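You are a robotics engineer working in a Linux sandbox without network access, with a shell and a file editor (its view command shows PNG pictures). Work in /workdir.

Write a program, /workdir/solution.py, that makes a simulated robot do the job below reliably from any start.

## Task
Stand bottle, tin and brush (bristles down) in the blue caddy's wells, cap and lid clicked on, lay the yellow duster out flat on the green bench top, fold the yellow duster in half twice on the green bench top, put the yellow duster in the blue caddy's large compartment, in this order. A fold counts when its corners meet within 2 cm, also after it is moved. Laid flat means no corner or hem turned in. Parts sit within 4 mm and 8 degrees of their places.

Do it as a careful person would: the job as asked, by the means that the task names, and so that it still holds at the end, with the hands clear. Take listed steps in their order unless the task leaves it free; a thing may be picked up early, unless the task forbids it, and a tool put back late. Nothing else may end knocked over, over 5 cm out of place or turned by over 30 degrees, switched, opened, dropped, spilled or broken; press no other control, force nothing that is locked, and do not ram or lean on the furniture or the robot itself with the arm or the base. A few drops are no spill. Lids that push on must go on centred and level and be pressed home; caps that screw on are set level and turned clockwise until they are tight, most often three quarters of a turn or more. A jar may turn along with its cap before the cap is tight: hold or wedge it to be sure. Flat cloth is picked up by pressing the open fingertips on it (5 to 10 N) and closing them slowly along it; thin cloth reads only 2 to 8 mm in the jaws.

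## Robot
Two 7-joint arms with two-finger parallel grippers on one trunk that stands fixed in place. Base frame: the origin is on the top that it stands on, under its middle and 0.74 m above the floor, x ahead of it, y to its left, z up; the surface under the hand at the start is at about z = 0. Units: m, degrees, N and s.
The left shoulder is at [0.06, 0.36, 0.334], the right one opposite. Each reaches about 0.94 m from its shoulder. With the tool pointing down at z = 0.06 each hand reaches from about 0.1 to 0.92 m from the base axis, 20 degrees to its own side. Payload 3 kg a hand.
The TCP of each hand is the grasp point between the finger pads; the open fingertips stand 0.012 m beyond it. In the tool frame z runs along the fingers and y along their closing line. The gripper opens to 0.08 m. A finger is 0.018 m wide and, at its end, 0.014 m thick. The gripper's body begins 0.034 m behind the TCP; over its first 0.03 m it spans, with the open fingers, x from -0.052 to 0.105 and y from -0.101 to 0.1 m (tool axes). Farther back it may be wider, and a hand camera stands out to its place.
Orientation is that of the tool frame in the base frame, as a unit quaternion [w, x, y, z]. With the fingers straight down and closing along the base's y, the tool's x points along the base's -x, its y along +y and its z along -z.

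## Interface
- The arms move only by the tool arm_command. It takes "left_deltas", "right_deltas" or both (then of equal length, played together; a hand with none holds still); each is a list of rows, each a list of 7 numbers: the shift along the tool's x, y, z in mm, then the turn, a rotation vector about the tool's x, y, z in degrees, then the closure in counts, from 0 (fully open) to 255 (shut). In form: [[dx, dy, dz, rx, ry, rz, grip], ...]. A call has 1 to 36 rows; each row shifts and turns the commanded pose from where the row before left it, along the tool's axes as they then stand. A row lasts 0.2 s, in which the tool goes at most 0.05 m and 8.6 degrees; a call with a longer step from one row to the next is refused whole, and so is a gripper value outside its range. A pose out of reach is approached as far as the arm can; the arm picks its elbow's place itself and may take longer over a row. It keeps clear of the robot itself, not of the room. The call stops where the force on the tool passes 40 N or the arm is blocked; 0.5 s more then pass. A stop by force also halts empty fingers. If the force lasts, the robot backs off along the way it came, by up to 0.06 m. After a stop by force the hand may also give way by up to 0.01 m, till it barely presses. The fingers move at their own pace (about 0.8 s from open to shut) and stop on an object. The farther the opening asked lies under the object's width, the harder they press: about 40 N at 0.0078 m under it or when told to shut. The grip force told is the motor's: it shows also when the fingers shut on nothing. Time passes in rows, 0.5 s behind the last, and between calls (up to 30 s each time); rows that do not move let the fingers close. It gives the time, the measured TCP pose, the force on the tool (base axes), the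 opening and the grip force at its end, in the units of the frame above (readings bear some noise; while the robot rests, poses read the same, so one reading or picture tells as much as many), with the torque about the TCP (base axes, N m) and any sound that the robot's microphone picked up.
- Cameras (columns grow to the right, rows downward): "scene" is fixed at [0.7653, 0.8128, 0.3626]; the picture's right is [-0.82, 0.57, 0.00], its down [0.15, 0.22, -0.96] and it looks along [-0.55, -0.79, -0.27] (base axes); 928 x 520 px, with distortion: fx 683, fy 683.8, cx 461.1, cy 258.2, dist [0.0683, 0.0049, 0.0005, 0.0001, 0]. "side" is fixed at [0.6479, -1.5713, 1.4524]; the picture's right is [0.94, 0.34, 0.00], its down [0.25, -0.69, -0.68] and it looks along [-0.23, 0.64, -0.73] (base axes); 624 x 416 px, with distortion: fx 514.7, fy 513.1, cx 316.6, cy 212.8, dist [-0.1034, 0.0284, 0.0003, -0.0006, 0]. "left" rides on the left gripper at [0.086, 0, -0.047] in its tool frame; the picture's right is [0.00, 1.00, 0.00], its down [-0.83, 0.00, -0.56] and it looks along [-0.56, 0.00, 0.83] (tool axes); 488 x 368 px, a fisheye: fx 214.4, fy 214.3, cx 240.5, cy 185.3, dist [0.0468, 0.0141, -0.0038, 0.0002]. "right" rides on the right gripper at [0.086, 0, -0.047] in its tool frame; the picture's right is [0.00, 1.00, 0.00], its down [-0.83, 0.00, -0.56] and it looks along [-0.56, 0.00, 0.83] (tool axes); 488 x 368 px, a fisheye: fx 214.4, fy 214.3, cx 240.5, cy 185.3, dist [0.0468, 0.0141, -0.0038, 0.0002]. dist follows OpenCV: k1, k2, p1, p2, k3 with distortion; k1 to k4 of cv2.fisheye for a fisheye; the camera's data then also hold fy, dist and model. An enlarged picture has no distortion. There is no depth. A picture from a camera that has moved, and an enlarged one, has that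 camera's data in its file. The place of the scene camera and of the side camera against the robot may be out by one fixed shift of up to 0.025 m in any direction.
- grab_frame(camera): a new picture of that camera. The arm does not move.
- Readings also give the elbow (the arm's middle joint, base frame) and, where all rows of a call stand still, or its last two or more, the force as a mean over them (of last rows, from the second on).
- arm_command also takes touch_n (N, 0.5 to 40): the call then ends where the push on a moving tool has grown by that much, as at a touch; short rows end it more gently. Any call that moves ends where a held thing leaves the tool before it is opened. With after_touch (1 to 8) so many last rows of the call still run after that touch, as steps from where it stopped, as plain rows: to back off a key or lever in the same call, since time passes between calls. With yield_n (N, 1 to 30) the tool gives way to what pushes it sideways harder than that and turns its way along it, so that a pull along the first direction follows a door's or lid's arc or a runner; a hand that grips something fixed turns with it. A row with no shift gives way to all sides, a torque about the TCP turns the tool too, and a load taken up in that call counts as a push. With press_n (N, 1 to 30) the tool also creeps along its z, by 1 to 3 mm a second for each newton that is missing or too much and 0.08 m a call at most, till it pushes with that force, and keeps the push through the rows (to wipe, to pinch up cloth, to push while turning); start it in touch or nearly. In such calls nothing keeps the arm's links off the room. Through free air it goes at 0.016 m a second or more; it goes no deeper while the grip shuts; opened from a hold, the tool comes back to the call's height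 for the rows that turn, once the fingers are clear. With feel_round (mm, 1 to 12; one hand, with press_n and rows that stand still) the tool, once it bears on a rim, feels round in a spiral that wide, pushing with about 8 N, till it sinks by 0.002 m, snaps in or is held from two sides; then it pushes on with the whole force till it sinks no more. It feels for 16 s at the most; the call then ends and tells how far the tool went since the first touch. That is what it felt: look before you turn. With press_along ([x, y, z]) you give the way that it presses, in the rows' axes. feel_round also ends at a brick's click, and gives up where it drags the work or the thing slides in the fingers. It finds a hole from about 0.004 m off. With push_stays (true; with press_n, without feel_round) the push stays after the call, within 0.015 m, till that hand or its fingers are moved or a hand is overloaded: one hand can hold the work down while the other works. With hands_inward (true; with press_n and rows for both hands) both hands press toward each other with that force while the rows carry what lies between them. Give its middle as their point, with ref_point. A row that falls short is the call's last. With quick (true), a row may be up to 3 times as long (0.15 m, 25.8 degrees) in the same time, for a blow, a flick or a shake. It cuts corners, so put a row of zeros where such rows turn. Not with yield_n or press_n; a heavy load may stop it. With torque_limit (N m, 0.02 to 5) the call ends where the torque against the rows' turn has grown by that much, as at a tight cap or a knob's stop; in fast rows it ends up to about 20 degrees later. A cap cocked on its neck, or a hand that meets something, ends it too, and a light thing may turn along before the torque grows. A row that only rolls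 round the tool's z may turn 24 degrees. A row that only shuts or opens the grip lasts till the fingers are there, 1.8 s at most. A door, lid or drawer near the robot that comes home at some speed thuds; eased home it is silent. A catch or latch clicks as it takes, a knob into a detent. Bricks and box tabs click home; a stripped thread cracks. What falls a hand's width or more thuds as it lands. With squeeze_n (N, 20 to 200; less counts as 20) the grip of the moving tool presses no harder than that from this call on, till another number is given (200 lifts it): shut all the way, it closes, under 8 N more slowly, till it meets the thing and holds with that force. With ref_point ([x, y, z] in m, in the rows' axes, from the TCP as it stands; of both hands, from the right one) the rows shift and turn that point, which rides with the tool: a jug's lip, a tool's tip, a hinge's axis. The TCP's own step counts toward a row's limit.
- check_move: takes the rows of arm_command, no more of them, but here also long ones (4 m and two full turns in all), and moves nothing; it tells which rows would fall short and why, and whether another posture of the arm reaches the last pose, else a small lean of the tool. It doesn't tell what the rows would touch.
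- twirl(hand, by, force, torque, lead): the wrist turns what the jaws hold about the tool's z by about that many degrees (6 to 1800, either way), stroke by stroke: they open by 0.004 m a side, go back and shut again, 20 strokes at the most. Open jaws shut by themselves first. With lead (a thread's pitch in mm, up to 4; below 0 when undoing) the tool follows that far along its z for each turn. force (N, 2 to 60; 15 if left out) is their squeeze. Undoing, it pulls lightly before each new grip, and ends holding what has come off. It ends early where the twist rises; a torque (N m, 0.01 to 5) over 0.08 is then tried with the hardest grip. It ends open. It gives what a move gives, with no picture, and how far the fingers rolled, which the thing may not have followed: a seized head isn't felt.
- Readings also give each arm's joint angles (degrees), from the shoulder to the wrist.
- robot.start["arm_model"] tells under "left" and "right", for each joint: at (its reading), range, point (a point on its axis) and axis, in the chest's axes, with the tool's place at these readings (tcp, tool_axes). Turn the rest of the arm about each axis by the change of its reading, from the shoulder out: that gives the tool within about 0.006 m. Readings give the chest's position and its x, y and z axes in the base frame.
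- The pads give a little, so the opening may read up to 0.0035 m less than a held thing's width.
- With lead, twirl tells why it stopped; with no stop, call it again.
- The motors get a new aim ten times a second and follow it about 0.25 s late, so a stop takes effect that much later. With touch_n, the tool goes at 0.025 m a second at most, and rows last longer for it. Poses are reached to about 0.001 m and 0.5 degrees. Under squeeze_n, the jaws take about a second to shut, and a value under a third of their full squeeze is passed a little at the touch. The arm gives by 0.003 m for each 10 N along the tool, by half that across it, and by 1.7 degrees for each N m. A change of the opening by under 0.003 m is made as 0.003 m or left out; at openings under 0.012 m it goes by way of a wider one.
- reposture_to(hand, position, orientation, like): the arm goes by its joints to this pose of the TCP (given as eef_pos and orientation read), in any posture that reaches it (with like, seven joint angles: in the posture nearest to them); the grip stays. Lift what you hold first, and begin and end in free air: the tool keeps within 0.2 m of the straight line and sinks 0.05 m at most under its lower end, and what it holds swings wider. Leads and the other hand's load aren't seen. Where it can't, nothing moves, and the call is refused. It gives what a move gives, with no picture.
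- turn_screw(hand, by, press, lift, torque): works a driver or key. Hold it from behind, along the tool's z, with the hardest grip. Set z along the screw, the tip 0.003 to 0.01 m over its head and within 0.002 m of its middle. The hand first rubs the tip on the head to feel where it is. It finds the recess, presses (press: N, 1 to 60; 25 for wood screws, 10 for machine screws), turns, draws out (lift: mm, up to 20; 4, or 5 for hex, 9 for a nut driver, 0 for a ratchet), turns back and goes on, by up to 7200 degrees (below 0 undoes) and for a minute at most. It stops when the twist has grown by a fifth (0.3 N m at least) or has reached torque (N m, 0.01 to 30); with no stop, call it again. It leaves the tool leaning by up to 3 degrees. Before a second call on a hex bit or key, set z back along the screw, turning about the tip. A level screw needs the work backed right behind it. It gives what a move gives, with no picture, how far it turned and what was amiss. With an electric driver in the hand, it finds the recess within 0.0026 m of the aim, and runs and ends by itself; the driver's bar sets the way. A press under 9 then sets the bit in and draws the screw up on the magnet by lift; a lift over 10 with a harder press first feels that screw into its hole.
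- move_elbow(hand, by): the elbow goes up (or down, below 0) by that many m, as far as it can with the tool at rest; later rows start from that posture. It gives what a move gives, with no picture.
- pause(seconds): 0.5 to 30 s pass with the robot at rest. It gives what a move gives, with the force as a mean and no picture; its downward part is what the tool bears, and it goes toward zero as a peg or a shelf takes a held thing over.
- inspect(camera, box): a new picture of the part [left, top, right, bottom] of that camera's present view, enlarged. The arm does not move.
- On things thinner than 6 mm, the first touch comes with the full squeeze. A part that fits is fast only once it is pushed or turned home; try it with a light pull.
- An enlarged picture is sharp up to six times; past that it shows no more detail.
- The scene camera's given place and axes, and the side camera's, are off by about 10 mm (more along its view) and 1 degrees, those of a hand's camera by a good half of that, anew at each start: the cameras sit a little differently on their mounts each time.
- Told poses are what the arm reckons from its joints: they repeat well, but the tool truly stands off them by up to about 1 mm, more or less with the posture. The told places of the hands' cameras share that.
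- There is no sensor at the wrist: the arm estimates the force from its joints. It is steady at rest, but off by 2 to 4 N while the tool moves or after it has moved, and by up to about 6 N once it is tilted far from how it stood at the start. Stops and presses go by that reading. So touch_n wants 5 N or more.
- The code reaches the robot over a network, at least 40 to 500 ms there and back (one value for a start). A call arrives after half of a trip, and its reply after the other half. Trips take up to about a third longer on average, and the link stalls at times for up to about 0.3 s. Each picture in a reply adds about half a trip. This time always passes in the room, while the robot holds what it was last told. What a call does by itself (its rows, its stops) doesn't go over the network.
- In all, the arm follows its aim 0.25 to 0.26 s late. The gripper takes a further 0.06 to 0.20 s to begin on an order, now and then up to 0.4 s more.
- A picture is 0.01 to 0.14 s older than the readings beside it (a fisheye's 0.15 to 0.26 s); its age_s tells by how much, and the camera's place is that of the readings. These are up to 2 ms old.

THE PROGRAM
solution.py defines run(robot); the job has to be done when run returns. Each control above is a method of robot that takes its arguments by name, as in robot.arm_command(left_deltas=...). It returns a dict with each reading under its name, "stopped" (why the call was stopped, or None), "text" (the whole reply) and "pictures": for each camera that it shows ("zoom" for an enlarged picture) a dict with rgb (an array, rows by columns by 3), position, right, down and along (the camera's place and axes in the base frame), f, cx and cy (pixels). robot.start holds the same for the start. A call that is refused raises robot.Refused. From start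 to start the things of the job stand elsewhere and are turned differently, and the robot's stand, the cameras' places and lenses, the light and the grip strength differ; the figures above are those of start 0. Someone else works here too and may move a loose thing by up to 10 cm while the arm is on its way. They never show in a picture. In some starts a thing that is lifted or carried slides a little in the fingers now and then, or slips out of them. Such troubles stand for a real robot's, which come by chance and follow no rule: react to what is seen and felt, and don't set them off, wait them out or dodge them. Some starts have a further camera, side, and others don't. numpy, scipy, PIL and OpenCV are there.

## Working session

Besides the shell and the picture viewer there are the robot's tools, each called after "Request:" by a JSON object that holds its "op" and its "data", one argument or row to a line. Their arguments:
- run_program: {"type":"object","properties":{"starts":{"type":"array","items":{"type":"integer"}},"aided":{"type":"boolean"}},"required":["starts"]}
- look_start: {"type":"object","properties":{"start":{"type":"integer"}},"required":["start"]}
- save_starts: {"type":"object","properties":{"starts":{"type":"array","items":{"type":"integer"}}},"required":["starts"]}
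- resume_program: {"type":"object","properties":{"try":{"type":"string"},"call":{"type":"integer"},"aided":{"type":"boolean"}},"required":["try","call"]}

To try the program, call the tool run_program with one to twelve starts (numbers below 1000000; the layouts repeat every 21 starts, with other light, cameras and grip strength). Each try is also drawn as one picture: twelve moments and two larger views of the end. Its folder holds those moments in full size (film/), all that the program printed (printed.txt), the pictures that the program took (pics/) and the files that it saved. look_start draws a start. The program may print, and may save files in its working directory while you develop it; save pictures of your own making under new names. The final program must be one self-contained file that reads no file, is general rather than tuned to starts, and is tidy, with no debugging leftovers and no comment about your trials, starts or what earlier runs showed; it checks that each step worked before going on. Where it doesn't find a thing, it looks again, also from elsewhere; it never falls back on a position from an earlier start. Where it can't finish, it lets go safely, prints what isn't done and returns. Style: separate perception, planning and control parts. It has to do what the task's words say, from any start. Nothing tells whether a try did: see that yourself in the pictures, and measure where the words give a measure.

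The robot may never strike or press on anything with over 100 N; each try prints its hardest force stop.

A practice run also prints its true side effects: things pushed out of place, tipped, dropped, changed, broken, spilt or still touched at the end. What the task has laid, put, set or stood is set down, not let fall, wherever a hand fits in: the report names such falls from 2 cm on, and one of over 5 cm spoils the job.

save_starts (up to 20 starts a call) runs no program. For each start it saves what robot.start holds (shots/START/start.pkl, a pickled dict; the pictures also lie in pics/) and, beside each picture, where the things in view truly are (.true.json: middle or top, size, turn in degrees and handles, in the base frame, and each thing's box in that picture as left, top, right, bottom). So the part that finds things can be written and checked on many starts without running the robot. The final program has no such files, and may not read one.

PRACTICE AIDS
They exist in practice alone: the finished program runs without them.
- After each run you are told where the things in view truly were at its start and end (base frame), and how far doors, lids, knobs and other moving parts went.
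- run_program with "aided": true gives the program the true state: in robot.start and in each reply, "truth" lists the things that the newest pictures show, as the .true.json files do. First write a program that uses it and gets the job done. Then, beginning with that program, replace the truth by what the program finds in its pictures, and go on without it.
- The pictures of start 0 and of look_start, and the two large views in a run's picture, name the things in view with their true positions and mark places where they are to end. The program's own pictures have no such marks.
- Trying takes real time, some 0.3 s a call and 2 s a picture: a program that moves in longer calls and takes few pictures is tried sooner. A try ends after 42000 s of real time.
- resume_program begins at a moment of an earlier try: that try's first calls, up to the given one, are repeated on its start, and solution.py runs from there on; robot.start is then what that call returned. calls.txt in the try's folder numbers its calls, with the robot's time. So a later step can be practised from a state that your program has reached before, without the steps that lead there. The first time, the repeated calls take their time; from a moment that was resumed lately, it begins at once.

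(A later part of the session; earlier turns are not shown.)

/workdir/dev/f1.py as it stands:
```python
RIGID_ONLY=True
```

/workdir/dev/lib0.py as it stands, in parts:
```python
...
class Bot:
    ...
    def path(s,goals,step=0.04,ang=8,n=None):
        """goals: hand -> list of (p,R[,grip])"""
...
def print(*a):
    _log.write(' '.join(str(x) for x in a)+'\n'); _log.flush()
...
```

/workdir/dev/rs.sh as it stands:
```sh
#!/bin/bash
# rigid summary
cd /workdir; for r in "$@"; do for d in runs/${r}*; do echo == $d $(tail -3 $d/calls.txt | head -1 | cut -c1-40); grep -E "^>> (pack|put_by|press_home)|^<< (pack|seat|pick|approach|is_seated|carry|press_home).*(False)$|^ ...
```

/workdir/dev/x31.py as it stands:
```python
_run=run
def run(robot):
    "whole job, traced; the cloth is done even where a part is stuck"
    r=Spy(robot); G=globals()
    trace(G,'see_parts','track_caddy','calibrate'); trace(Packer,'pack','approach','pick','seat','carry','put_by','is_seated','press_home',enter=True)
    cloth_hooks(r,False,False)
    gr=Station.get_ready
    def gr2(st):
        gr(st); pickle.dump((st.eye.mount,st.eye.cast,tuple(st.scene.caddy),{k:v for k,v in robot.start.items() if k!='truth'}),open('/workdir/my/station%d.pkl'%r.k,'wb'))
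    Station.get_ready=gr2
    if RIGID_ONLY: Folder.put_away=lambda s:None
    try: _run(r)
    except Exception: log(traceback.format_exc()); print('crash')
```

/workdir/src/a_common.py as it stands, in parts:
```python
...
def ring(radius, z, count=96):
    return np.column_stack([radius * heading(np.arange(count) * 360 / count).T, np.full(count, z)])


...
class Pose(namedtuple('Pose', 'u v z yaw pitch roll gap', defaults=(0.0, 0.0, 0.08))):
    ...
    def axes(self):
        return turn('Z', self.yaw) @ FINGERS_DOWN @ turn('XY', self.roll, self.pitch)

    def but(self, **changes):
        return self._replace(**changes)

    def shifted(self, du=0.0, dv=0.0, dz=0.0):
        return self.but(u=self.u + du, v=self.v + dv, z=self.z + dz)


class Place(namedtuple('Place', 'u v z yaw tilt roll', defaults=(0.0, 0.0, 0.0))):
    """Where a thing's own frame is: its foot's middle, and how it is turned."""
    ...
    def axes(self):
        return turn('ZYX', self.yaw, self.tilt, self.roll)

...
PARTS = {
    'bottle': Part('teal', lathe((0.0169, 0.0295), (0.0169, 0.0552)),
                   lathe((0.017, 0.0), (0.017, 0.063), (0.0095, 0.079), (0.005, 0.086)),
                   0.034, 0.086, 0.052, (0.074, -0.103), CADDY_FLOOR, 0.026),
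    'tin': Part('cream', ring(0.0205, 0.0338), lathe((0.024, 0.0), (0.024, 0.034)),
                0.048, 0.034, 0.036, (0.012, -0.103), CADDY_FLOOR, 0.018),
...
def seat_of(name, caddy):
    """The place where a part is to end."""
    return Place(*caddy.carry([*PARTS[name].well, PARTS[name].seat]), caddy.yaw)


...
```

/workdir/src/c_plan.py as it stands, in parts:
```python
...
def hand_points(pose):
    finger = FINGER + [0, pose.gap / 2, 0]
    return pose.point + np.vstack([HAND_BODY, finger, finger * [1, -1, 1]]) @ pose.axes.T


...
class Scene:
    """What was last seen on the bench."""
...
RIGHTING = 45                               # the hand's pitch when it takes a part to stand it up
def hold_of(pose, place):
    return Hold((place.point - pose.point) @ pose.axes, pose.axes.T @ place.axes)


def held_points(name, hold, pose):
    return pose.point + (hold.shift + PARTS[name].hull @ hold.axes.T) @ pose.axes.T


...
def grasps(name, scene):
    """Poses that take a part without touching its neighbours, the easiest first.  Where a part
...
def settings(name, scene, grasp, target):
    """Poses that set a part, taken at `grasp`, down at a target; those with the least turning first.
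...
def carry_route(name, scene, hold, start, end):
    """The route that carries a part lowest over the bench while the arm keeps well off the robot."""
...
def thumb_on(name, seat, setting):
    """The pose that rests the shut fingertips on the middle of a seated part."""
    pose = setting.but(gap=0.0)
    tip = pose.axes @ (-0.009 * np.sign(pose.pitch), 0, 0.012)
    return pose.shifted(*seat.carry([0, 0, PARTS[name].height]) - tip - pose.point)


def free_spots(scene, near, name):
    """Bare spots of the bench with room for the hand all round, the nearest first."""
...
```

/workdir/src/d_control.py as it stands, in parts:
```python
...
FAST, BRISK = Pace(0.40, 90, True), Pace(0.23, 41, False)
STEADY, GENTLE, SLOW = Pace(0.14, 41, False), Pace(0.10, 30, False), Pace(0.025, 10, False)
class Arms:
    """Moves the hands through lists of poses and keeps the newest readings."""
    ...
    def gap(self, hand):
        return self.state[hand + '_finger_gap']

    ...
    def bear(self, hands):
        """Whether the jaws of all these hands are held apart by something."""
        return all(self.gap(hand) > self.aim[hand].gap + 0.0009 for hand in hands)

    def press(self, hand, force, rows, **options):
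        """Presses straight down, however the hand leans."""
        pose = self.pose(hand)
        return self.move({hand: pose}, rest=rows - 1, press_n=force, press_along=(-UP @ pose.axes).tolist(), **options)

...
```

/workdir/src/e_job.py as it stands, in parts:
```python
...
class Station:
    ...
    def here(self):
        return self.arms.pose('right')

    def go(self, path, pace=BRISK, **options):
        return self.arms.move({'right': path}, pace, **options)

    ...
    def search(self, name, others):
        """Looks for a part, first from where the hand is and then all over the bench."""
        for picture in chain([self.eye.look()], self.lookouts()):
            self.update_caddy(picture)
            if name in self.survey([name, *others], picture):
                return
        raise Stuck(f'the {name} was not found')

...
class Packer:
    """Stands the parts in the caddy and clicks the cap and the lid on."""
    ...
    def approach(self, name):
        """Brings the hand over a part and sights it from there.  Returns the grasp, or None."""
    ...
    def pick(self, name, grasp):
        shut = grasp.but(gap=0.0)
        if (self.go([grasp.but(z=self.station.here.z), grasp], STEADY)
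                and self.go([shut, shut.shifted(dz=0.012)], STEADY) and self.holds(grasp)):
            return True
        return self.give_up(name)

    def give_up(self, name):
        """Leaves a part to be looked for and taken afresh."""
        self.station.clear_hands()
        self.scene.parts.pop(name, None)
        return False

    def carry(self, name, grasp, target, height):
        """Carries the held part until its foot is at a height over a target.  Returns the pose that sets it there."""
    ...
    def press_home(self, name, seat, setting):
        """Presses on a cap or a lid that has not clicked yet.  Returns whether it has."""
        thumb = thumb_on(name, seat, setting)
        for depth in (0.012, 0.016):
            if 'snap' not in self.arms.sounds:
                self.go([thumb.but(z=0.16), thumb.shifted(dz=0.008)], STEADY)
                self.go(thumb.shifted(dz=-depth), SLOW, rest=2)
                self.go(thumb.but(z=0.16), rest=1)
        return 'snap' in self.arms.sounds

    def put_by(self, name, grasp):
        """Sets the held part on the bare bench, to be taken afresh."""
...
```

```bash
cd /workdir && ls src && cat > dev/r2.py <<'E'
import sys; sys.path.insert(0,'/workdir/dev')
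from c1 import *
import time
np.set_printoptions(precision=3,suppress=True)
f=lambda p:np.round(p,3).tolist()
sc=Scene({'left':np.array([-.212,.297,.334]),'right':np.array([.297,-.212,.334])}); sc.caddy=Place(.62,.24,0,.3)
sc.duster=np.vstack([ring(.11,.03)+[.26,.24,0],ring(.07,.07)+[.26,.24,0]])
home={'bottle':Place(-.097,.118,.008,0),'cap':Place(-.025,.123,.008,0),'tin':Place(-.056,.2,.008,0),'lid':Place(-.051,.28,.008,0),'brush':Place(-.046,.346,.008,-4)}
sc.parts=dict(home)
for n in PARTS:
    g=next(grasps(n,sc)); seat=seat_of(n,sc.caddy); s=settings(n,sc,g,seat)[0]; print(n,f(g),f(s),f(thumb_on(n,seat,s)) if PARTS[n].host else ''); sc.parts[n]=seat
for n in ('bottle','cap','tin','brush'):
    sc.parts=dict(home); sc.parts[n]=Place(.42,.06,PARTS[n].width/2,150,**(dict(roll=90) if n=='brush' else dict(tilt=90)))
    t=time.time(); G_=list(grasps(n,sc)); print(n,[f(g) for g in G_[:3]],len(G_))
    spot=free_spots(sc,G_[0].point,n)[0]
    for g in G_[:2]:
        s=settings(n,sc,g,Place(*spot,0))[0]; h=hold_of(g,sc.parts[n]); print('   set',f(s),'axis',f(s.axes@h.axes[:,2]),'low',held_points(n,h,s)[:,2].min().round(4),hand_points(s)[:,2].min().round(4),len(carry_route(n,sc,h,g.shifted(dz=.012),s.shifted(dz=.012))))
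    print('  t',round(time.time()-t,1))
E
python3 dev/r2.py; sed -n '/^class Station/,/def see/p' src/e_job.py | grep -n "note_heap\|parts" 
```

```text
a_common.py
b_see.py
c_plan.py
d_control.py
e_job.py
f_fold.py
g_run.py
bottle [-0.097, 0.118, 0.06, 185.052, -15.0, 0.0, 0.05] [0.695, 0.137, 0.056, 185.052, -15.0, 0.0, 0.046] 
tin [-0.056, 0.2, 0.044, 175.59, -15.0, 0.0, 0.064] [0.633, 0.137, 0.04, 45.3, -15.0, 0.0, 0.06] 
brush [-0.046, 0.346, 0.042, 176.0, -15.0, 0.0, 0.038] [0.559, 0.137, 0.038, 0.3, -15.0, 0.0, 0.034] 
cap [-0.025, 0.123, 0.024, 178.866, -15.0, 0.0, 0.042] [0.695, 0.137, 0.089, 178.866, -15.0, 0.0, 0.038] [0.689, 0.137, 0.109, 178.866, -15.0, 0.0, 0.0]
lid [-0.051, 0.28, 0.024, 170.272, -15.0, 0.0, 0.066] [0.633, 0.137, 0.046, 45.3, -15.0, 0.0, 0.062] [0.636, 0.141, 0.057, 45.3, -15.0, 0.0, 0.0]
bottle [[0.37, 0.089, 0.019, 150.0, 45.0, 0.0, 0.05], [0.37, 0.089, 0.019, 150.0, -15.0, 0.0, 0.05], [0.37, 0.089, 0.019, 150.0, -21.0, 0.0, 0.05]] 5
   set [0.432, 0.099, 0.058, 150.0, -45.0, 0.0, 0.046] axis [0.0, -0.0, 1.0] low 0.0 0.0092 7
   set [0.377, 0.123, 0.019, 156.912, -15.0, 0.0, 0.046] axis [-0.92, 0.392, 0.0] low 0.0 0.0051 6
  t 0.1
cap [[0.404, 0.069, 0.017, 150.0, 45.0, 0.0, 0.041], [0.404, 0.069, 0.016, 150.0, -15.0, 0.0, 0.041], [0.404, 0.069, 0.016, 150.0, -21.0, 0.0, 0.041]] 7
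   set [0.428, 0.101, 0.022, 150.0, -27.0, 0.0, 0.037] axis [-0.268, 0.155, 0.951] low 0.0 0.0066 6
   set [0.413, 0.107, 0.015, 156.912, -15.0, 0.0, 0.037] axis [-0.92, 0.392, 0.0] low 0.0 0.0015 6
  t 0.1
tin [[0.395, 0.074, 0.026, 150.0, 45.0, 0.0, 0.064], [0.395, 0.074, 0.026, 150.0, -15.0, 0.0, 0.064], [0.395, 0.074, 0.026, 150.0, -21.0, 0.0, 0.064]] 6
   set [0.426, 0.102, 0.034, 150.0, -33.0, 0.0, 0.06] axis [-0.18, 0.104, 0.978] low 0.0 0.0068 6
   set [0.403, 0.111, 0.026, 156.912, -15.0, 0.0, 0.06] axis [-0.92, 0.392, 0.0] low 0.0 0.0121 6
  t 0.1
brush [[0.434, 0.085, 0.017, 60.0, 45.0, 0.0, 0.086], [0.434, 0.085, 0.016, 60.0, -15.0, 0.0, 0.086], [0.434, 0.085, 0.016, 60.0, -21.0, 0.0, 0.086]] 7
   set [0.43, 0.101, 0.032, 60.0, -32.0, 0.0, 0.082] axis [0.112, 0.195, 0.974] low 0.0 0.0065 5
   set [0.457, 0.089, 0.016, -23.088, -15.0, 0.0, 0.082] axis [0.92, -0.392, 0.0] low 0.0 0.002 5
  t 0.0
54:                self.note_heap(overview)
58:    def note_heap(self, picture):
72:            for name, place in self.scene.parts.items():
75:                    self.scene.parts[name] = Place(*point, place.yaw + caddy.yaw - self.scene.caddy.yaw, *place[4:])
```

Request:
{"op": "run_program", "data": {
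  "starts": [3,4],
  "aided": true
}}

```text
start 3: the program ran to its end; ended at 179 s after 128 calls; force stops 0; side effects: none; picture: runs/073_start3/film.png
truly, at the start (base frame, m): spray bottle middle [0.015, 0.152, 0.051], turned 131.0 degrees; polish tin middle [0.102, 0.181, 0.025], turned 131.0 degrees; grille brush middle [0.212, 0.277, 0.025], turned 131.0 degrees; teal cap middle [0.069, 0.105, 0.02], turned 131.0 degrees; red lid middle [0.162, 0.234, 0.014], turned 131.0 degrees; yellow duster middle [0.354, -0.015, 0.019], its own corners [[0.332, -0.123, 0.001], [0.287, -0.022, 0.001], [0.302, -0.011, 0.013], [0.46, -0.025, 0.001]], 25% lying open; green bench top top [0.248, -0.177, 0.0], turned 135.0 degrees; blue caddy's large compartment top [0.636, -0.24, 0.004], turned 135.0 degrees; blue caddy middle [0.608, -0.269, 0.013], turned 135.0 degrees
truly, at the end (base frame, m): spray bottle middle [0.585, -0.393, 0.047], turned 130.0 degrees; polish tin middle [0.541, -0.35, 0.021], turned 0.0 degrees; grille brush middle [0.488, -0.297, 0.021], turned -46.0 degrees; teal cap middle [0.585, -0.393, 0.084], turned 131.0 degrees; red lid middle [0.541, -0.35, 0.037], turned 7.0 degrees; yellow duster middle [0.354, -0.015, 0.019], its own corners [[0.332, -0.123, 0.001], [0.287, -0.022, 0.001], [0.302, -0.011, 0.013], [0.46, -0.025, 0.001]], 25% lying open; green bench top top [0.248, -0.177, 0.0], turned 135.0 degrees; blue caddy's large compartment top [0.635, -0.241, 0.004], turned 135.0 degrees; blue caddy middle [0.606, -0.269, 0.013], turned 135.0 degrees; lens ring middle [0.674, -0.45, -0.181], turned 135.0 degrees; speaker module middle [0.593, -0.532, -0.172], turned 135.0 degrees; panel kit board middle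 [0.405, -0.238, -0.186], turned 135.0 degrees; orange t-shirt middle [0.365, -0.671, 0.044], its own corners (two of the hem, then the upper outer ends) [[0.426, -0.599, 0.004], [0.371, -0.692, 0.002], [0.331, -0.523, 0.012], [0.456, -0.665, 0.001]], the middle of its top edge [0.264, -0.727, 0.004], 12% lying open; green terminal plug middle [0.499, -0.633, -0.175], turned 135.0 degrees

start 4: the program ran to its end; ended at 236 s after 216 calls; force stops 0; side effects: none; picture: runs/073_start4/film.png
truly, at the start (base frame, m): spray bottle middle [0.025, 0.18, 0.051], turned 133.0 degrees; polish tin middle [0.111, 0.212, 0.025], turned 133.0 degrees; grille brush middle [0.219, 0.311, 0.025], turned 133.0 degrees; teal cap middle [0.081, 0.135, 0.02], turned 133.0 degrees; red lid middle [0.17, 0.267, 0.014], turned 133.0 degrees; yellow duster middle [0.354, -0.015, 0.019], its own corners [[0.332, -0.123, 0.001], [0.287, -0.022, 0.001], [0.302, -0.011, 0.013], [0.46, -0.025, 0.001]], 25% lying open; green bench top top [0.248, -0.177, 0.0], turned 135.0 degrees; blue caddy's large compartment top [0.636, -0.24, 0.004], turned 135.0 degrees; blue caddy middle [0.608, -0.269, 0.013], turned 135.0 degrees
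truly, at the end (base frame, m): spray bottle middle [0.587, -0.395, 0.047], turned 130.0 degrees; polish tin middle [0.543, -0.351, 0.021], turned 79.0 degrees; grille brush middle [0.492, -0.298, 0.021], turned -45.0 degrees; teal cap middle [0.587, -0.395, 0.084], turned 132.0 degrees; red lid middle [0.543, -0.351, 0.037], turned 8.0 degrees; yellow duster middle [0.354, -0.015, 0.019], its own corners [[0.332, -0.123, 0.001], [0.287, -0.022, 0.001], [0.302, -0.011, 0.013], [0.46, -0.025, 0.001]], 25% lying open; green bench top top [0.248, -0.177, 0.0], turned 135.0 degrees; blue caddy's large compartment top [0.636, -0.241, 0.004], turned 135.0 degrees; blue caddy middle [0.608, -0.269, 0.013], turned 135.0 degrees; orange t-shirt middle [0.365, -0.671, 0.044], its own corners (two of the hem, then the upper outer ends) [[0.426, -0.599, 0.004], [0.371, -0.692, 0.002], [0.331, -0.523, 0.012], [0.456, -0.665, 0.001]], the middle of its top edge [0.264, -0.727, 0.004], 12% lying open; panel kit board middle [0.405, -0.238, -0.186], turned 135.0 degrees
```

```bash
cd /workdir && bash dev/rs.sh 073
```

```text
== runs/073_start3 126 178.0 s arm_command
>> pack bottle)|>> pack tin)|>> pack brush)|>> pack cap)|  #93 check right hand would fall short: row 2, 4 (row 2: the arm would meet the robot's body; short|  #94 check right hand would fall short: row 4 (row 4: the arm would meet the robot's body; short by|  #95 check right hand would fall short: row 2, 4 (row 2: the arm would meet the robot's body; short|     * heard : snap|>> press_home cap|>> pack lid)|     * heard : snap|>> press_home lid|
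== runs/073_start4 214 235.6 s arm_command
>> pack bottle)|     STOP stopped in row 8 (right hand): the held thing left the tool; the commanded pose is now the|<< carry  None|>> put_by bottle|<< seat  False|>> pack tin)|     STOP stopped in row 33 (right hand): the held thing left the tool; the commanded pose is now th|<< carry  None|>> put_by tin|<< seat  False|     STOP stopped in row 4 (right hand): the held thing left the tool; the commanded pose is now the|<< carry  None|>> put_by tin|<< seat  False|>> pack brush)|>> pack cap)|     STOP stopped in row 9 (right hand): the held thing left the tool; the commanded pose is now the|<< carry  None|>> put_by cap|<< seat  False|     * heard : snap|>> press_home cap|>> pack lid)|      T lid [0.6329 0.1365 0.044 ] yaw 8.0 tilt 10|     * heard : snap|>> press_home lid|
```

```bash
cd /workdir && grep -B4 -A4 "left the tool" runs/073_start4/log.txt | grep -v "check ok\|>> seat" | sed -e 's/  */ /g; s/\b0\.\([0-9]\)/.\1/g' | cut -c1-140; grep -A22 ">> carry (., lid" runs/073_start4/log.txt | sed -e 's/  */ /g; s/\b0\.\([0-9]\)/.\1/g' | cut -c1-140;  grep -A22 ">> carry (., cap" runs/073_start3/log.txt | sed -e 's/  */ /g; s/\b0\.\([0-9]\)/.\1/g' | cut -c1-140
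```

```text
 #30 t35.3 w139 r [.5267 .0496 .0646] [-176.3 -15. .1] F [-1. -2. -1.] gap .0323 gf 20 q [ -82 34 68 154 -46 36 -109]
 T bottle [.5275 .0495 .044 ] yaw 130.0 tilt 0
 #31 t37.5 w149 r [.6398 .081 .0887] [-176.3 -15.1 .1] F [ 0. -2. -1.] gap .0 gf 15 q [ -76 40 65 136 -40 48 -118]
 STOP stopped in row 8 (right hand): the held thing left the tool; the commanded pose is now the measured 
 T bottle [.6003 .0488 .043 ] yaw 130.0 tilt 0
<< carry None
>> put_by (., bottle, (-.1095, .1443, .0600, 183.8161, -15, 0, .0500))
 #32 t39.0 w153 r [.6395 .0809 .1594] [-176.2 -14.9 .1] F [ 1. 0. -1.] gap .0161 gf 0 q [ -88 35 80 136 -32 55 -122]
--
>> carry (., tin, (-.0717, .2280, .0440, 175.0007, -15, 0, .0640), (.6340, .1356, .0040, .4601, .0000, .0000), .0400)
 #75 t80.4 w332 r [.4931 .0482 .063 ] [ 68.1 -15.1 -.2] F [-1. 1. 0.] gap .022 gf 0 q [ 13 11 -16 173 -30 -20 4]
 STOP stopped in row 33 (right hand): the held thing left the tool; the commanded pose is now the measured
 T tin [.4533 .0686 .017 ] yaw 39.0 tilt 0
 #76 t83.3 w342 r [.6336 .1356 .0764] [ 45.6 -14.9 -0. ] F [-0. -0. 2.] gap .0 gf 16 q [ -7 19 3 147 -26 -1 21]
<< carry None
>> put_by (., tin, (-.0717, .2280, .0440, 175.0007, -15, 0, .0640))
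--
>> carry (., tin, (.4669, .1499, .0360, 109.8268, 0, 0, .0640), (.6334, .1362, .0040, .4750, .0000, .0000), .0400)
 #115 t109.8 w457 r [.4919 .1078 .0737] [110.7 -.2 .1] F [ 0. 1. -1.] gap .0 gf 11 q [ 22 7 -7 160 5 12 -56]
 STOP stopped in row 4 (right hand): the held thing left the tool; the commanded pose is now the measured 
 T tin [.4723 .1414 .017 ] yaw 38.0 tilt 0
<< carry None
>> put_by (., tin, (.4669, .1499, .0360, 109.8268, 0, 0, .0640))
 #116 t111.3 w462 r [.492 .1079 .1598] [110.7 -.1 .1] F [ 1. 0. -2.] gap .0161 gf 0 q [ 22 -10 -9 161 -3 30 -50]
--
 #175 t179.4 w756 r [.5158 .052 .0473] [177.7 -15. .2] F [-2. -0. -1.] gap .0255 gf 20 q [ 4 11 1 157 30 24 -157]
 T cap [.5148 .0523 .043 ] yaw 133.0 tilt 1
 #176 t181.9 w769 r [.6362 .078 .1144] [177.8 -15. .1] F [ 0. -2. -2.] gap .0 gf 16 q [ 4 11 -10 139 18 42 -154]
 STOP stopped in row 9 (right hand): the held thing left the tool; the commanded pose is now the measured 
 T cap [.6116 .0544 .012 ] yaw 133.0 tilt 0
<< carry None
>> put_by (., cap, (-.0386, .1516, .0245, 177.7463, -15, 0, .0420))
 #177 t183.4 w773 r [.6359 .0784 .1597] [177.8 -14.9 .3] F [ 1. 3. -1.] gap .0161 gf 0 q [ 4 5 -11 139 14 48 -151]
>> carry (., lid, (-.0683, .3080, .0240, 170.0512, -15, 0, .0660), (.6322, .1353, .0300, .2000, .0000, .0000), .0600)
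 #206 check ok
 #207 t224.1 w963 r [.4617 .0591 .0362] [ 71. -15.4 .2] F [-0. 1. -2.] gap .0493 gf 20 q [-34 30 51 171 38 -32 -52]
 T lid [.4624 .0608 .026 ] yaw 34.0 tilt 0
 #208 t227.3 w980 r [.6315 .1339 .0793] [ 45. -15.3 -0. ] F [ 1. -2. -0.] gap .0493 gf 20 q [ 21 19 -12 146 48 1 -36]
 T lid [.6329 .1351 .069 ] yaw 8.0 tilt 0
<< carry (.6322, .1353, .0460, 45.2000, -15, .0000, .0620)
 #209 grab_frame
 = track_caddy [] (.6195, .2385, .0000, .1329, .0000, .0000)
 #210 t228.7 w988 r [.631 .1349 .0613] [ 45. -14.6 .2] F [-0. 0. 1.] gap .0493 gf 20 q [ 18 22 -8 144 50 0 -39]
 T lid [.6329 .1365 .051 ] yaw 8.0 tilt 1
 #211 t230.3 w996 r [.6321 .1353 .0529] [ 45. -15.3 -.2] F [ 1. -1. -0.] gap .0493 gf 20 q [ 12 24 -2 143 55 -3 -44]
 STOP stopped in row 4 (right hand): the force on the tool changed by as much as was asked; the commanded 
 T tin [.6322 .1358 .021 ] yaw 80.0 tilt 0
 T lid [.6329 .1365 .044 ] yaw 8.0 tilt 10
 #212 t232.0 w1007 r [.6317 .1359 .046 ] [ 45.1 -15.7 -.2] F [-2. -2. 15.] gap .0493 gf 20 q [ 8 25 3 142 57 -4 -47]
 T bottle [.6944 .1358 .047 ] yaw 130.0 tilt 0
 T cap [.6944 .1358 .084 ] yaw 132.0 tilt 0
 T tin [.6329 .1365 .021 ] yaw 79.0 tilt 0
 T lid [.6336 .1372 .037 ] yaw 8.0 tilt 0
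 T brush [.5586 .1372 .021 ] yaw -45.0 tilt 0
 T caddy [.6201 .2397 .013 ] yaw 135.0 tilt 0
 #213 t233.7 w1018 r [.6317 .136 .0359] [ 45.2 -15.5 -.1] F [-4. -2. 20.] gap .0495 gf 20 q [ 5 27 6 141 57 -6 -48]
>> carry (., cap, (-.0256, .1227, .0245, 153.9752, -15, 0, .0420), (.6917, .1357, .0725, -.0022, .0000, .0000), .1120)
 #101 check ok
 #102 t137.2 w558 r [.5068 .0415 .0432] [153.7 -14.9 -.2] F [-1. -1. -1.] gap .0243 gf 22 q [-78 33 58 160 -53 20 -77]
 T cap [.5056 .0417 .037 ] yaw 130.0 tilt 0
 #103 t141.1 w574 r [.6908 .1342 .1282] [153.7 -14.9 -.2] F [-1. -1. 0.] gap .0243 gf 22 q [-74 44 67 126 -37 49 -92]
 T cap [.6901 .1344 .122 ] yaw 130.0 tilt 0
<< carry (.6917, .1357, .0890, 153.9752, -15, .0000, .0380)
 #104 grab_frame
 T cap [.6901 .1358 .122 ] yaw 131.0 tilt 0
 = track_caddy [] (.6172, .2371, .0000, .7148, .0000, .0000)
 #105 t142.7 w581 r [.693 .1353 .1146] [154.7 -15. .3] F [ 0. -0. -1.] gap .0243 gf 22 q [-72 46 65 125 -38 48 -92]
 T cap [.6916 .1358 .108 ] yaw 131.0 tilt 1
 #106 t144.8 w590 r [.6925 .135 .0902] [154.7 -14.9 -.2] F [ 1. -1. -0.] gap .0243 gf 22 q [-69 47 62 125 -40 46 -91]
 STOP stopped in row 6 (right hand): the force on the tool changed by as much as was asked; the commanded 
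 * heard : snap
 T bottle [.6916 .1358 .047 ] yaw 130.0 tilt 0
 T cap [.6916 .1358 .084 ] yaw 131.0 tilt 0
 #107 t146.6 w596 r [.6924 .1349 .1608] [154.7 -14.9 -.2] F [ 0. 0. -1.] gap .0384 gf 0 q [-76 41 72 125 -33 53 -94]
>> press_home (., cap, (.6924, .1350, .0725, .7148, .0000, .0000), (.6924, .1350, .0890, 154.6922, -15, .0000, .0380))
<< press_home True
<< seat True
>> is_seated (., cap)
 #108 grab_frame
```

View /workdir/runs/073_start4/film.png

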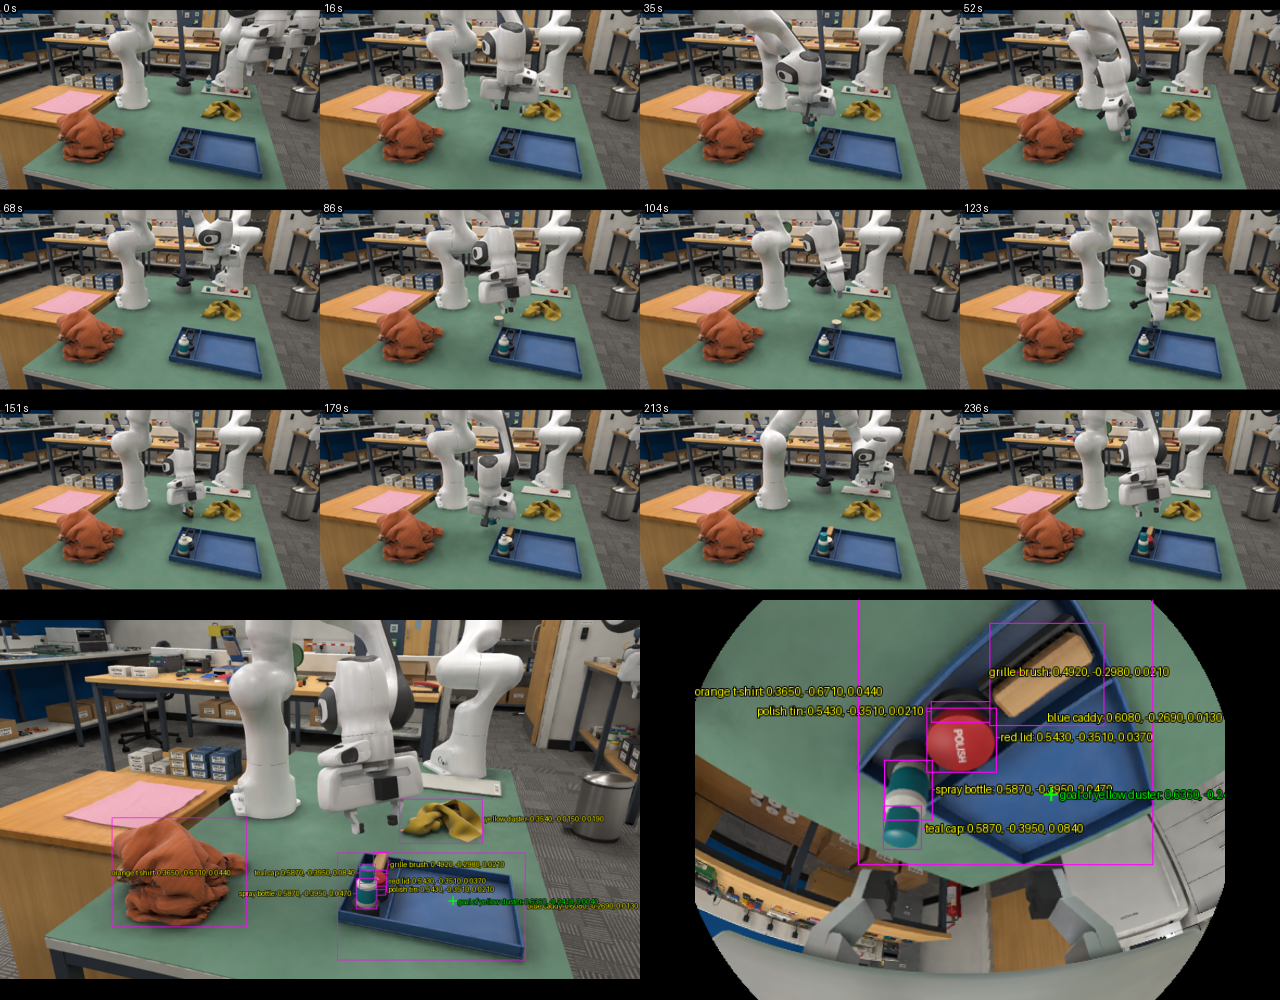

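```bash
cd /workdir && python3 - <<'E'
def sub(f,a,b):
    s=open(f).read(); assert s.count(a)==1,(f,a[:60],s.count(a)); open(f,'w').write(s.replace(a,b))
sub('src/d_control.py','''        return all(self.gap(hand) > self.aim[hand].gap + 0.0009 for hand in hands)''',
'''        return all(self.gap(hand) > self.aim[hand].gap + 0.0009 and self.state[hand + '_grasp_force'] > 1.5 for hand in hands)''')
sub('src/e_job.py','''        for depth in (0.012, 0.016):
            if 'snap' not in self.arms.sounds:
                self.go([thumb.but(z=0.16), thumb.shifted(dz=0.008)], STEADY)
                self.go(thumb.shifted(dz=-depth), SLOW, rest=2)
                self.go(thumb.but(z=0.16), rest=1)
        return''','''        if 'snap' not in self.arms.sounds:
            self.go([thumb.but(z=0.16), thumb.shifted(dz=0.006)], STEADY)
            self.arms.press('right', 30, 9)
            if 'snap' not in self.arms.sounds:
                self.go(self.station.here.shifted(dz=-0.016), SLOW, rest=2)
            self.go(thumb.but(z=0.16), rest=1)
        return''')
E
cat > dev/x32.py <<'E'
_pack=Packer.pack; _press=Arms.press
def pack2(s,name):
    "lays the part on its side first"
    k=s.arms.robot.k
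    if name in(('bottle','brush') if k%2 else ('bottle','tin','cap')):
        if name not in s.scene.parts: s.station.search(name,s.loose)
        g=s.approach(name)
        if g and s.pick(name,g):
            spot=(.44,.02) if k%2 else (.42,.22) if name=='cap' else (.60,.0)
            if name=='brush': spot=(.42,.0)
            st=s.carry(name,g,Place(*spot,0,90 if name=='brush' else 0),.012)
            if st:
                h=hold_of(g,s.scene.parts[name]); t=st.but(gap=0.,pitch=55 if name!='brush' else -15,roll=0 if name!='brush' else 32,yaw=st.yaw-(70 if k%2 and name=='bottle' else 0))
                t=t.shifted(dz=.004-min(held_points(name,h,t)[:,2].min(),hand_points(t.but(gap=.06))[:,2].min()))
                s.go([t.shifted(dz=.02),t],BRISK); s.go([t.but(gap=.07)]*3)
        s.give_up(name)
    return _pack(s,name)
Packer.pack=pack2
Arms.press=lambda s,h,f,n,**k: True if n==5 else _press(s,h,f,n,**k)
E
bash dev/build.sh dev/hook.py dev/clothhook.py dev/f1.py dev/x31.py dev/x32.py
```

```text
1745 solution.py
```

Request:
{"op": "run_program", "data": {
  "starts": [18,19],
  "aided": true
}}

```text
start 18: the program ran to its end; ended at 257 s after 435 calls; force stops 0; side effects: none; picture: runs/074_start18/film.png
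truly, at the start (base frame, m): spray bottle middle [0.033, 0.167, 0.051], turned 137.0 degrees; polish tin middle [0.116, 0.205, 0.025], turned 137.0 degrees; grille brush middle [0.217, 0.311, 0.025], turned 137.0 degrees; teal cap middle [0.091, 0.126, 0.02], turned 137.0 degrees; red lid middle [0.171, 0.263, 0.014], turned 137.0 degrees; yellow duster middle [0.354, -0.015, 0.019], its own corners [[0.332, -0.123, 0.001], [0.287, -0.022, 0.001], [0.302, -0.011, 0.013], [0.46, -0.025, 0.001]], 25% lying open; green bench top top [0.247, -0.177, 0.0], turned 135.0 degrees; blue caddy's large compartment top [0.636, -0.24, 0.004], turned 135.0 degrees; blue caddy middle [0.608, -0.269, 0.013], turned 135.0 degrees
truly, at the end (base frame, m): spray bottle middle [0.59, -0.394, 0.047], turned 138.0 degrees; polish tin middle [0.442, -0.409, 0.024], turned 169.0 degrees; grille brush middle [0.217, 0.311, 0.025], turned 137.0 degrees; teal cap middle [0.091, 0.126, 0.02], turned 137.0 degrees; red lid middle [0.171, 0.263, 0.014], turned 137.0 degrees; yellow duster middle [0.354, -0.015, 0.019], its own corners [[0.332, -0.123, 0.001], [0.287, -0.022, 0.001], [0.302, -0.011, 0.013], [0.46, -0.025, 0.001]], 25% lying open; green bench top top [0.247, -0.177, 0.0], turned 135.0 degrees; blue caddy's large compartment top [0.637, -0.24, 0.004], turned 135.0 degrees; blue caddy middle [0.609, -0.268, 0.013], turned 135.0 degrees; orange t-shirt middle [0.365, -0.671, 0.044], its own corners (two of the hem, then the upper outer ends) [[0.425, -0.599, 0.004], [0.371, -0.692, 0.002], [0.331, -0.524, 0.012], [0.456, -0.665, 0.001]], the middle of its top edge [0.264, -0.727, 0.004], 12% lying open; panel kit board middle [0.405, -0.238, -0.186], turned 135.0 degrees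; speaker module middle [0.593, -0.532, -0.172], turned 135.0 degrees; green terminal plug middle [0.499, -0.633, -0.175], turned 135.0 degrees; lens ring middle [0.674, -0.45, -0.181], turned 135.0 degrees; controller kit board middle [0.202, -0.442, -0.186], turned 135.0 degrees
Stopped, since the tin could not be put in its place. Not done: put the tin in its place; put the brush in its place; put the cap in its place; put the lid in its place; lay out, fold and stow the duster.

start 19: the program ran to its end; ended at 326 s after 242 calls; force stops 0; side effects: none; picture: runs/074_start19/film.png
truly, at the start (base frame, m): spray bottle middle [0.026, 0.173, 0.051], turned 129.0 degrees; polish tin middle [0.115, 0.199, 0.025], turned 129.0 degrees; grille brush middle [0.228, 0.291, 0.025], turned 129.0 degrees; teal cap middle [0.079, 0.124, 0.02], turned 129.0 degrees; red lid middle [0.177, 0.25, 0.014], turned 129.0 degrees; yellow duster middle [0.354, -0.015, 0.019], its own corners [[0.332, -0.123, 0.001], [0.287, -0.022, 0.001], [0.302, -0.011, 0.013], [0.46, -0.025, 0.001]], 25% lying open; green bench top top [0.248, -0.177, 0.0], turned 135.0 degrees; blue caddy's large compartment top [0.636, -0.24, 0.004], turned 135.0 degrees; blue caddy middle [0.608, -0.269, 0.013], turned 135.0 degrees
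truly, at the end (base frame, m): spray bottle middle [0.588, -0.394, 0.047], turned 129.0 degrees; polish tin middle [0.543, -0.35, 0.021], turned 0.0 degrees; grille brush middle [0.492, -0.299, 0.021], turned -45.0 degrees; teal cap middle [0.588, -0.394, 0.084], turned 137.0 degrees; red lid middle [0.543, -0.35, 0.037], turned 5.0 degrees; yellow duster middle [0.354, -0.015, 0.019], its own corners [[0.332, -0.123, 0.001], [0.287, -0.022, 0.001], [0.302, -0.011, 0.013], [0.46, -0.025, 0.001]], 25% lying open; green bench top top [0.248, -0.177, 0.0], turned 135.0 degrees; blue caddy's large compartment top [0.636, -0.241, 0.004], turned 135.0 degrees; blue caddy middle [0.608, -0.269, 0.013], turned 135.0 degrees; lens ring middle [0.674, -0.45, -0.181], turned 135.0 degrees; speaker module middle [0.593, -0.532, -0.172], turned 135.0 degrees; panel kit board middle [0.405, -0.238, -0.186], turned 135.0 degrees; orange t-shirt middle [0.365, -0.671, 0.044], its own corners (two of the hem, then the upper outer ends) [[0.426, -0.599, 0.004], [0.371, -0.692, 0.002], [0.331, -0.523, 0.012], [0.456, -0.665, 0.001]], the middle of its top edge [0.264, -0.727, 0.004], 12% lying open; green terminal plug middle [0.499, -0.633, -0.175], turned 135.0 degrees
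```

```bash
cd /workdir && bash dev/rs.sh 074
```

```text
== runs/074_start18 433 255.8 s arm_command
>> pack bottle)|      T bottle [0.6088 0.0007 0.034 ] yaw 132.0 tilt 71|      T bottle [0.606  0.0007 0.017 ] yaw 8.0 tilt 91|      T bottle [0.606  0.0007 0.017 ] yaw -42.0 tilt 91|      T bottle [ 0.606  -0.0007  0.028 ] yaw -5.0 tilt 90|>> put_by bottle|>> pack tin)|      T tin [ 0.6173 -0.0021  0.032 ] yaw 149.0 tilt 70|      T tin [0.6124 0.0085 0.024 ] yaw -136.0 tilt 90|<< approach  None|<< approach  None|<< approach  None|<< approach  None|<< approach  None|      T tin [0.6124 0.0085 0.036 ] yaw -136.0 tilt 90|>> put_by tin|      T tin [0.601 0.024 0.036] yaw 169.0 tilt 90|      T tin [0.6017 0.0233 0.024 ] yaw 169.0 tilt 90|<< approach  None|<< approach  None|
Stopped, since the tin could not be put in its place. Not done: put the tin in its place; put the brush in its place; put the cap in its place; put the lid in its place; lay out, fold and stow the dus
== runs/074_start19 240 325.1 s arm_command
>> pack bottle)|  #29 check right hand would fall short: row 22 (row 22: the arm would meet the robot's body; short |  #30 check right hand would fall short: row 21 (row 21: the arm would meet the robot's body; short |  #31 check right hand would fall short: row 22 (row 22: the arm would meet the robot's body; short |  #32 check right hand would fall short: row 22 (row 22: the arm would meet the robot's body; short |  #33 check right hand would fall short: row 23 (row 23: the arm would meet the robot's body; short |  #34 check right hand would fall short: row 23 (row 23: the arm would meet the robot's body; short |  #35 check right hand would fall short: row 24 (row 24: the arm would meet the robot's body; short |  #36 check right hand would fall short: row 24 (row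 24: the arm would meet the robot's body; short |  #37 check right hand would fall short: row 24 (row 24: the arm would meet the robot's body; short |<< carry  None|>> pack tin)|>> pack brush)|<< carry  None|>> pack cap)|<< approach  None|      T cap [0.5028 0.0431 0.032 ] yaw 127.0 tilt 13|      T cap [0.6916 0.1386 0.114 ] yaw 127.0 tilt 13|      T cap [0.6923 0.1379 0.098 ] yaw 127.0 tilt 13|>> put_by cap|<< seat  False|      T cap [0.6951 0.1365 0.095 ] yaw 134.0 tilt 10|      T cap [0.6923 0.1365 0.122 ] yaw 134.0 tilt 10|>> put_by cap|      T cap [ 0.7014 -0.017   0.022 ] yaw 134.0 tilt 11|      T cap [ 0.7007 -0.0177  0.013 ] yaw 134.0 tilt 10|<< seat  False|>> press_home cap|     * heard : snap|>> pack lid)|>> press_home lid|     * heard : snap|
```

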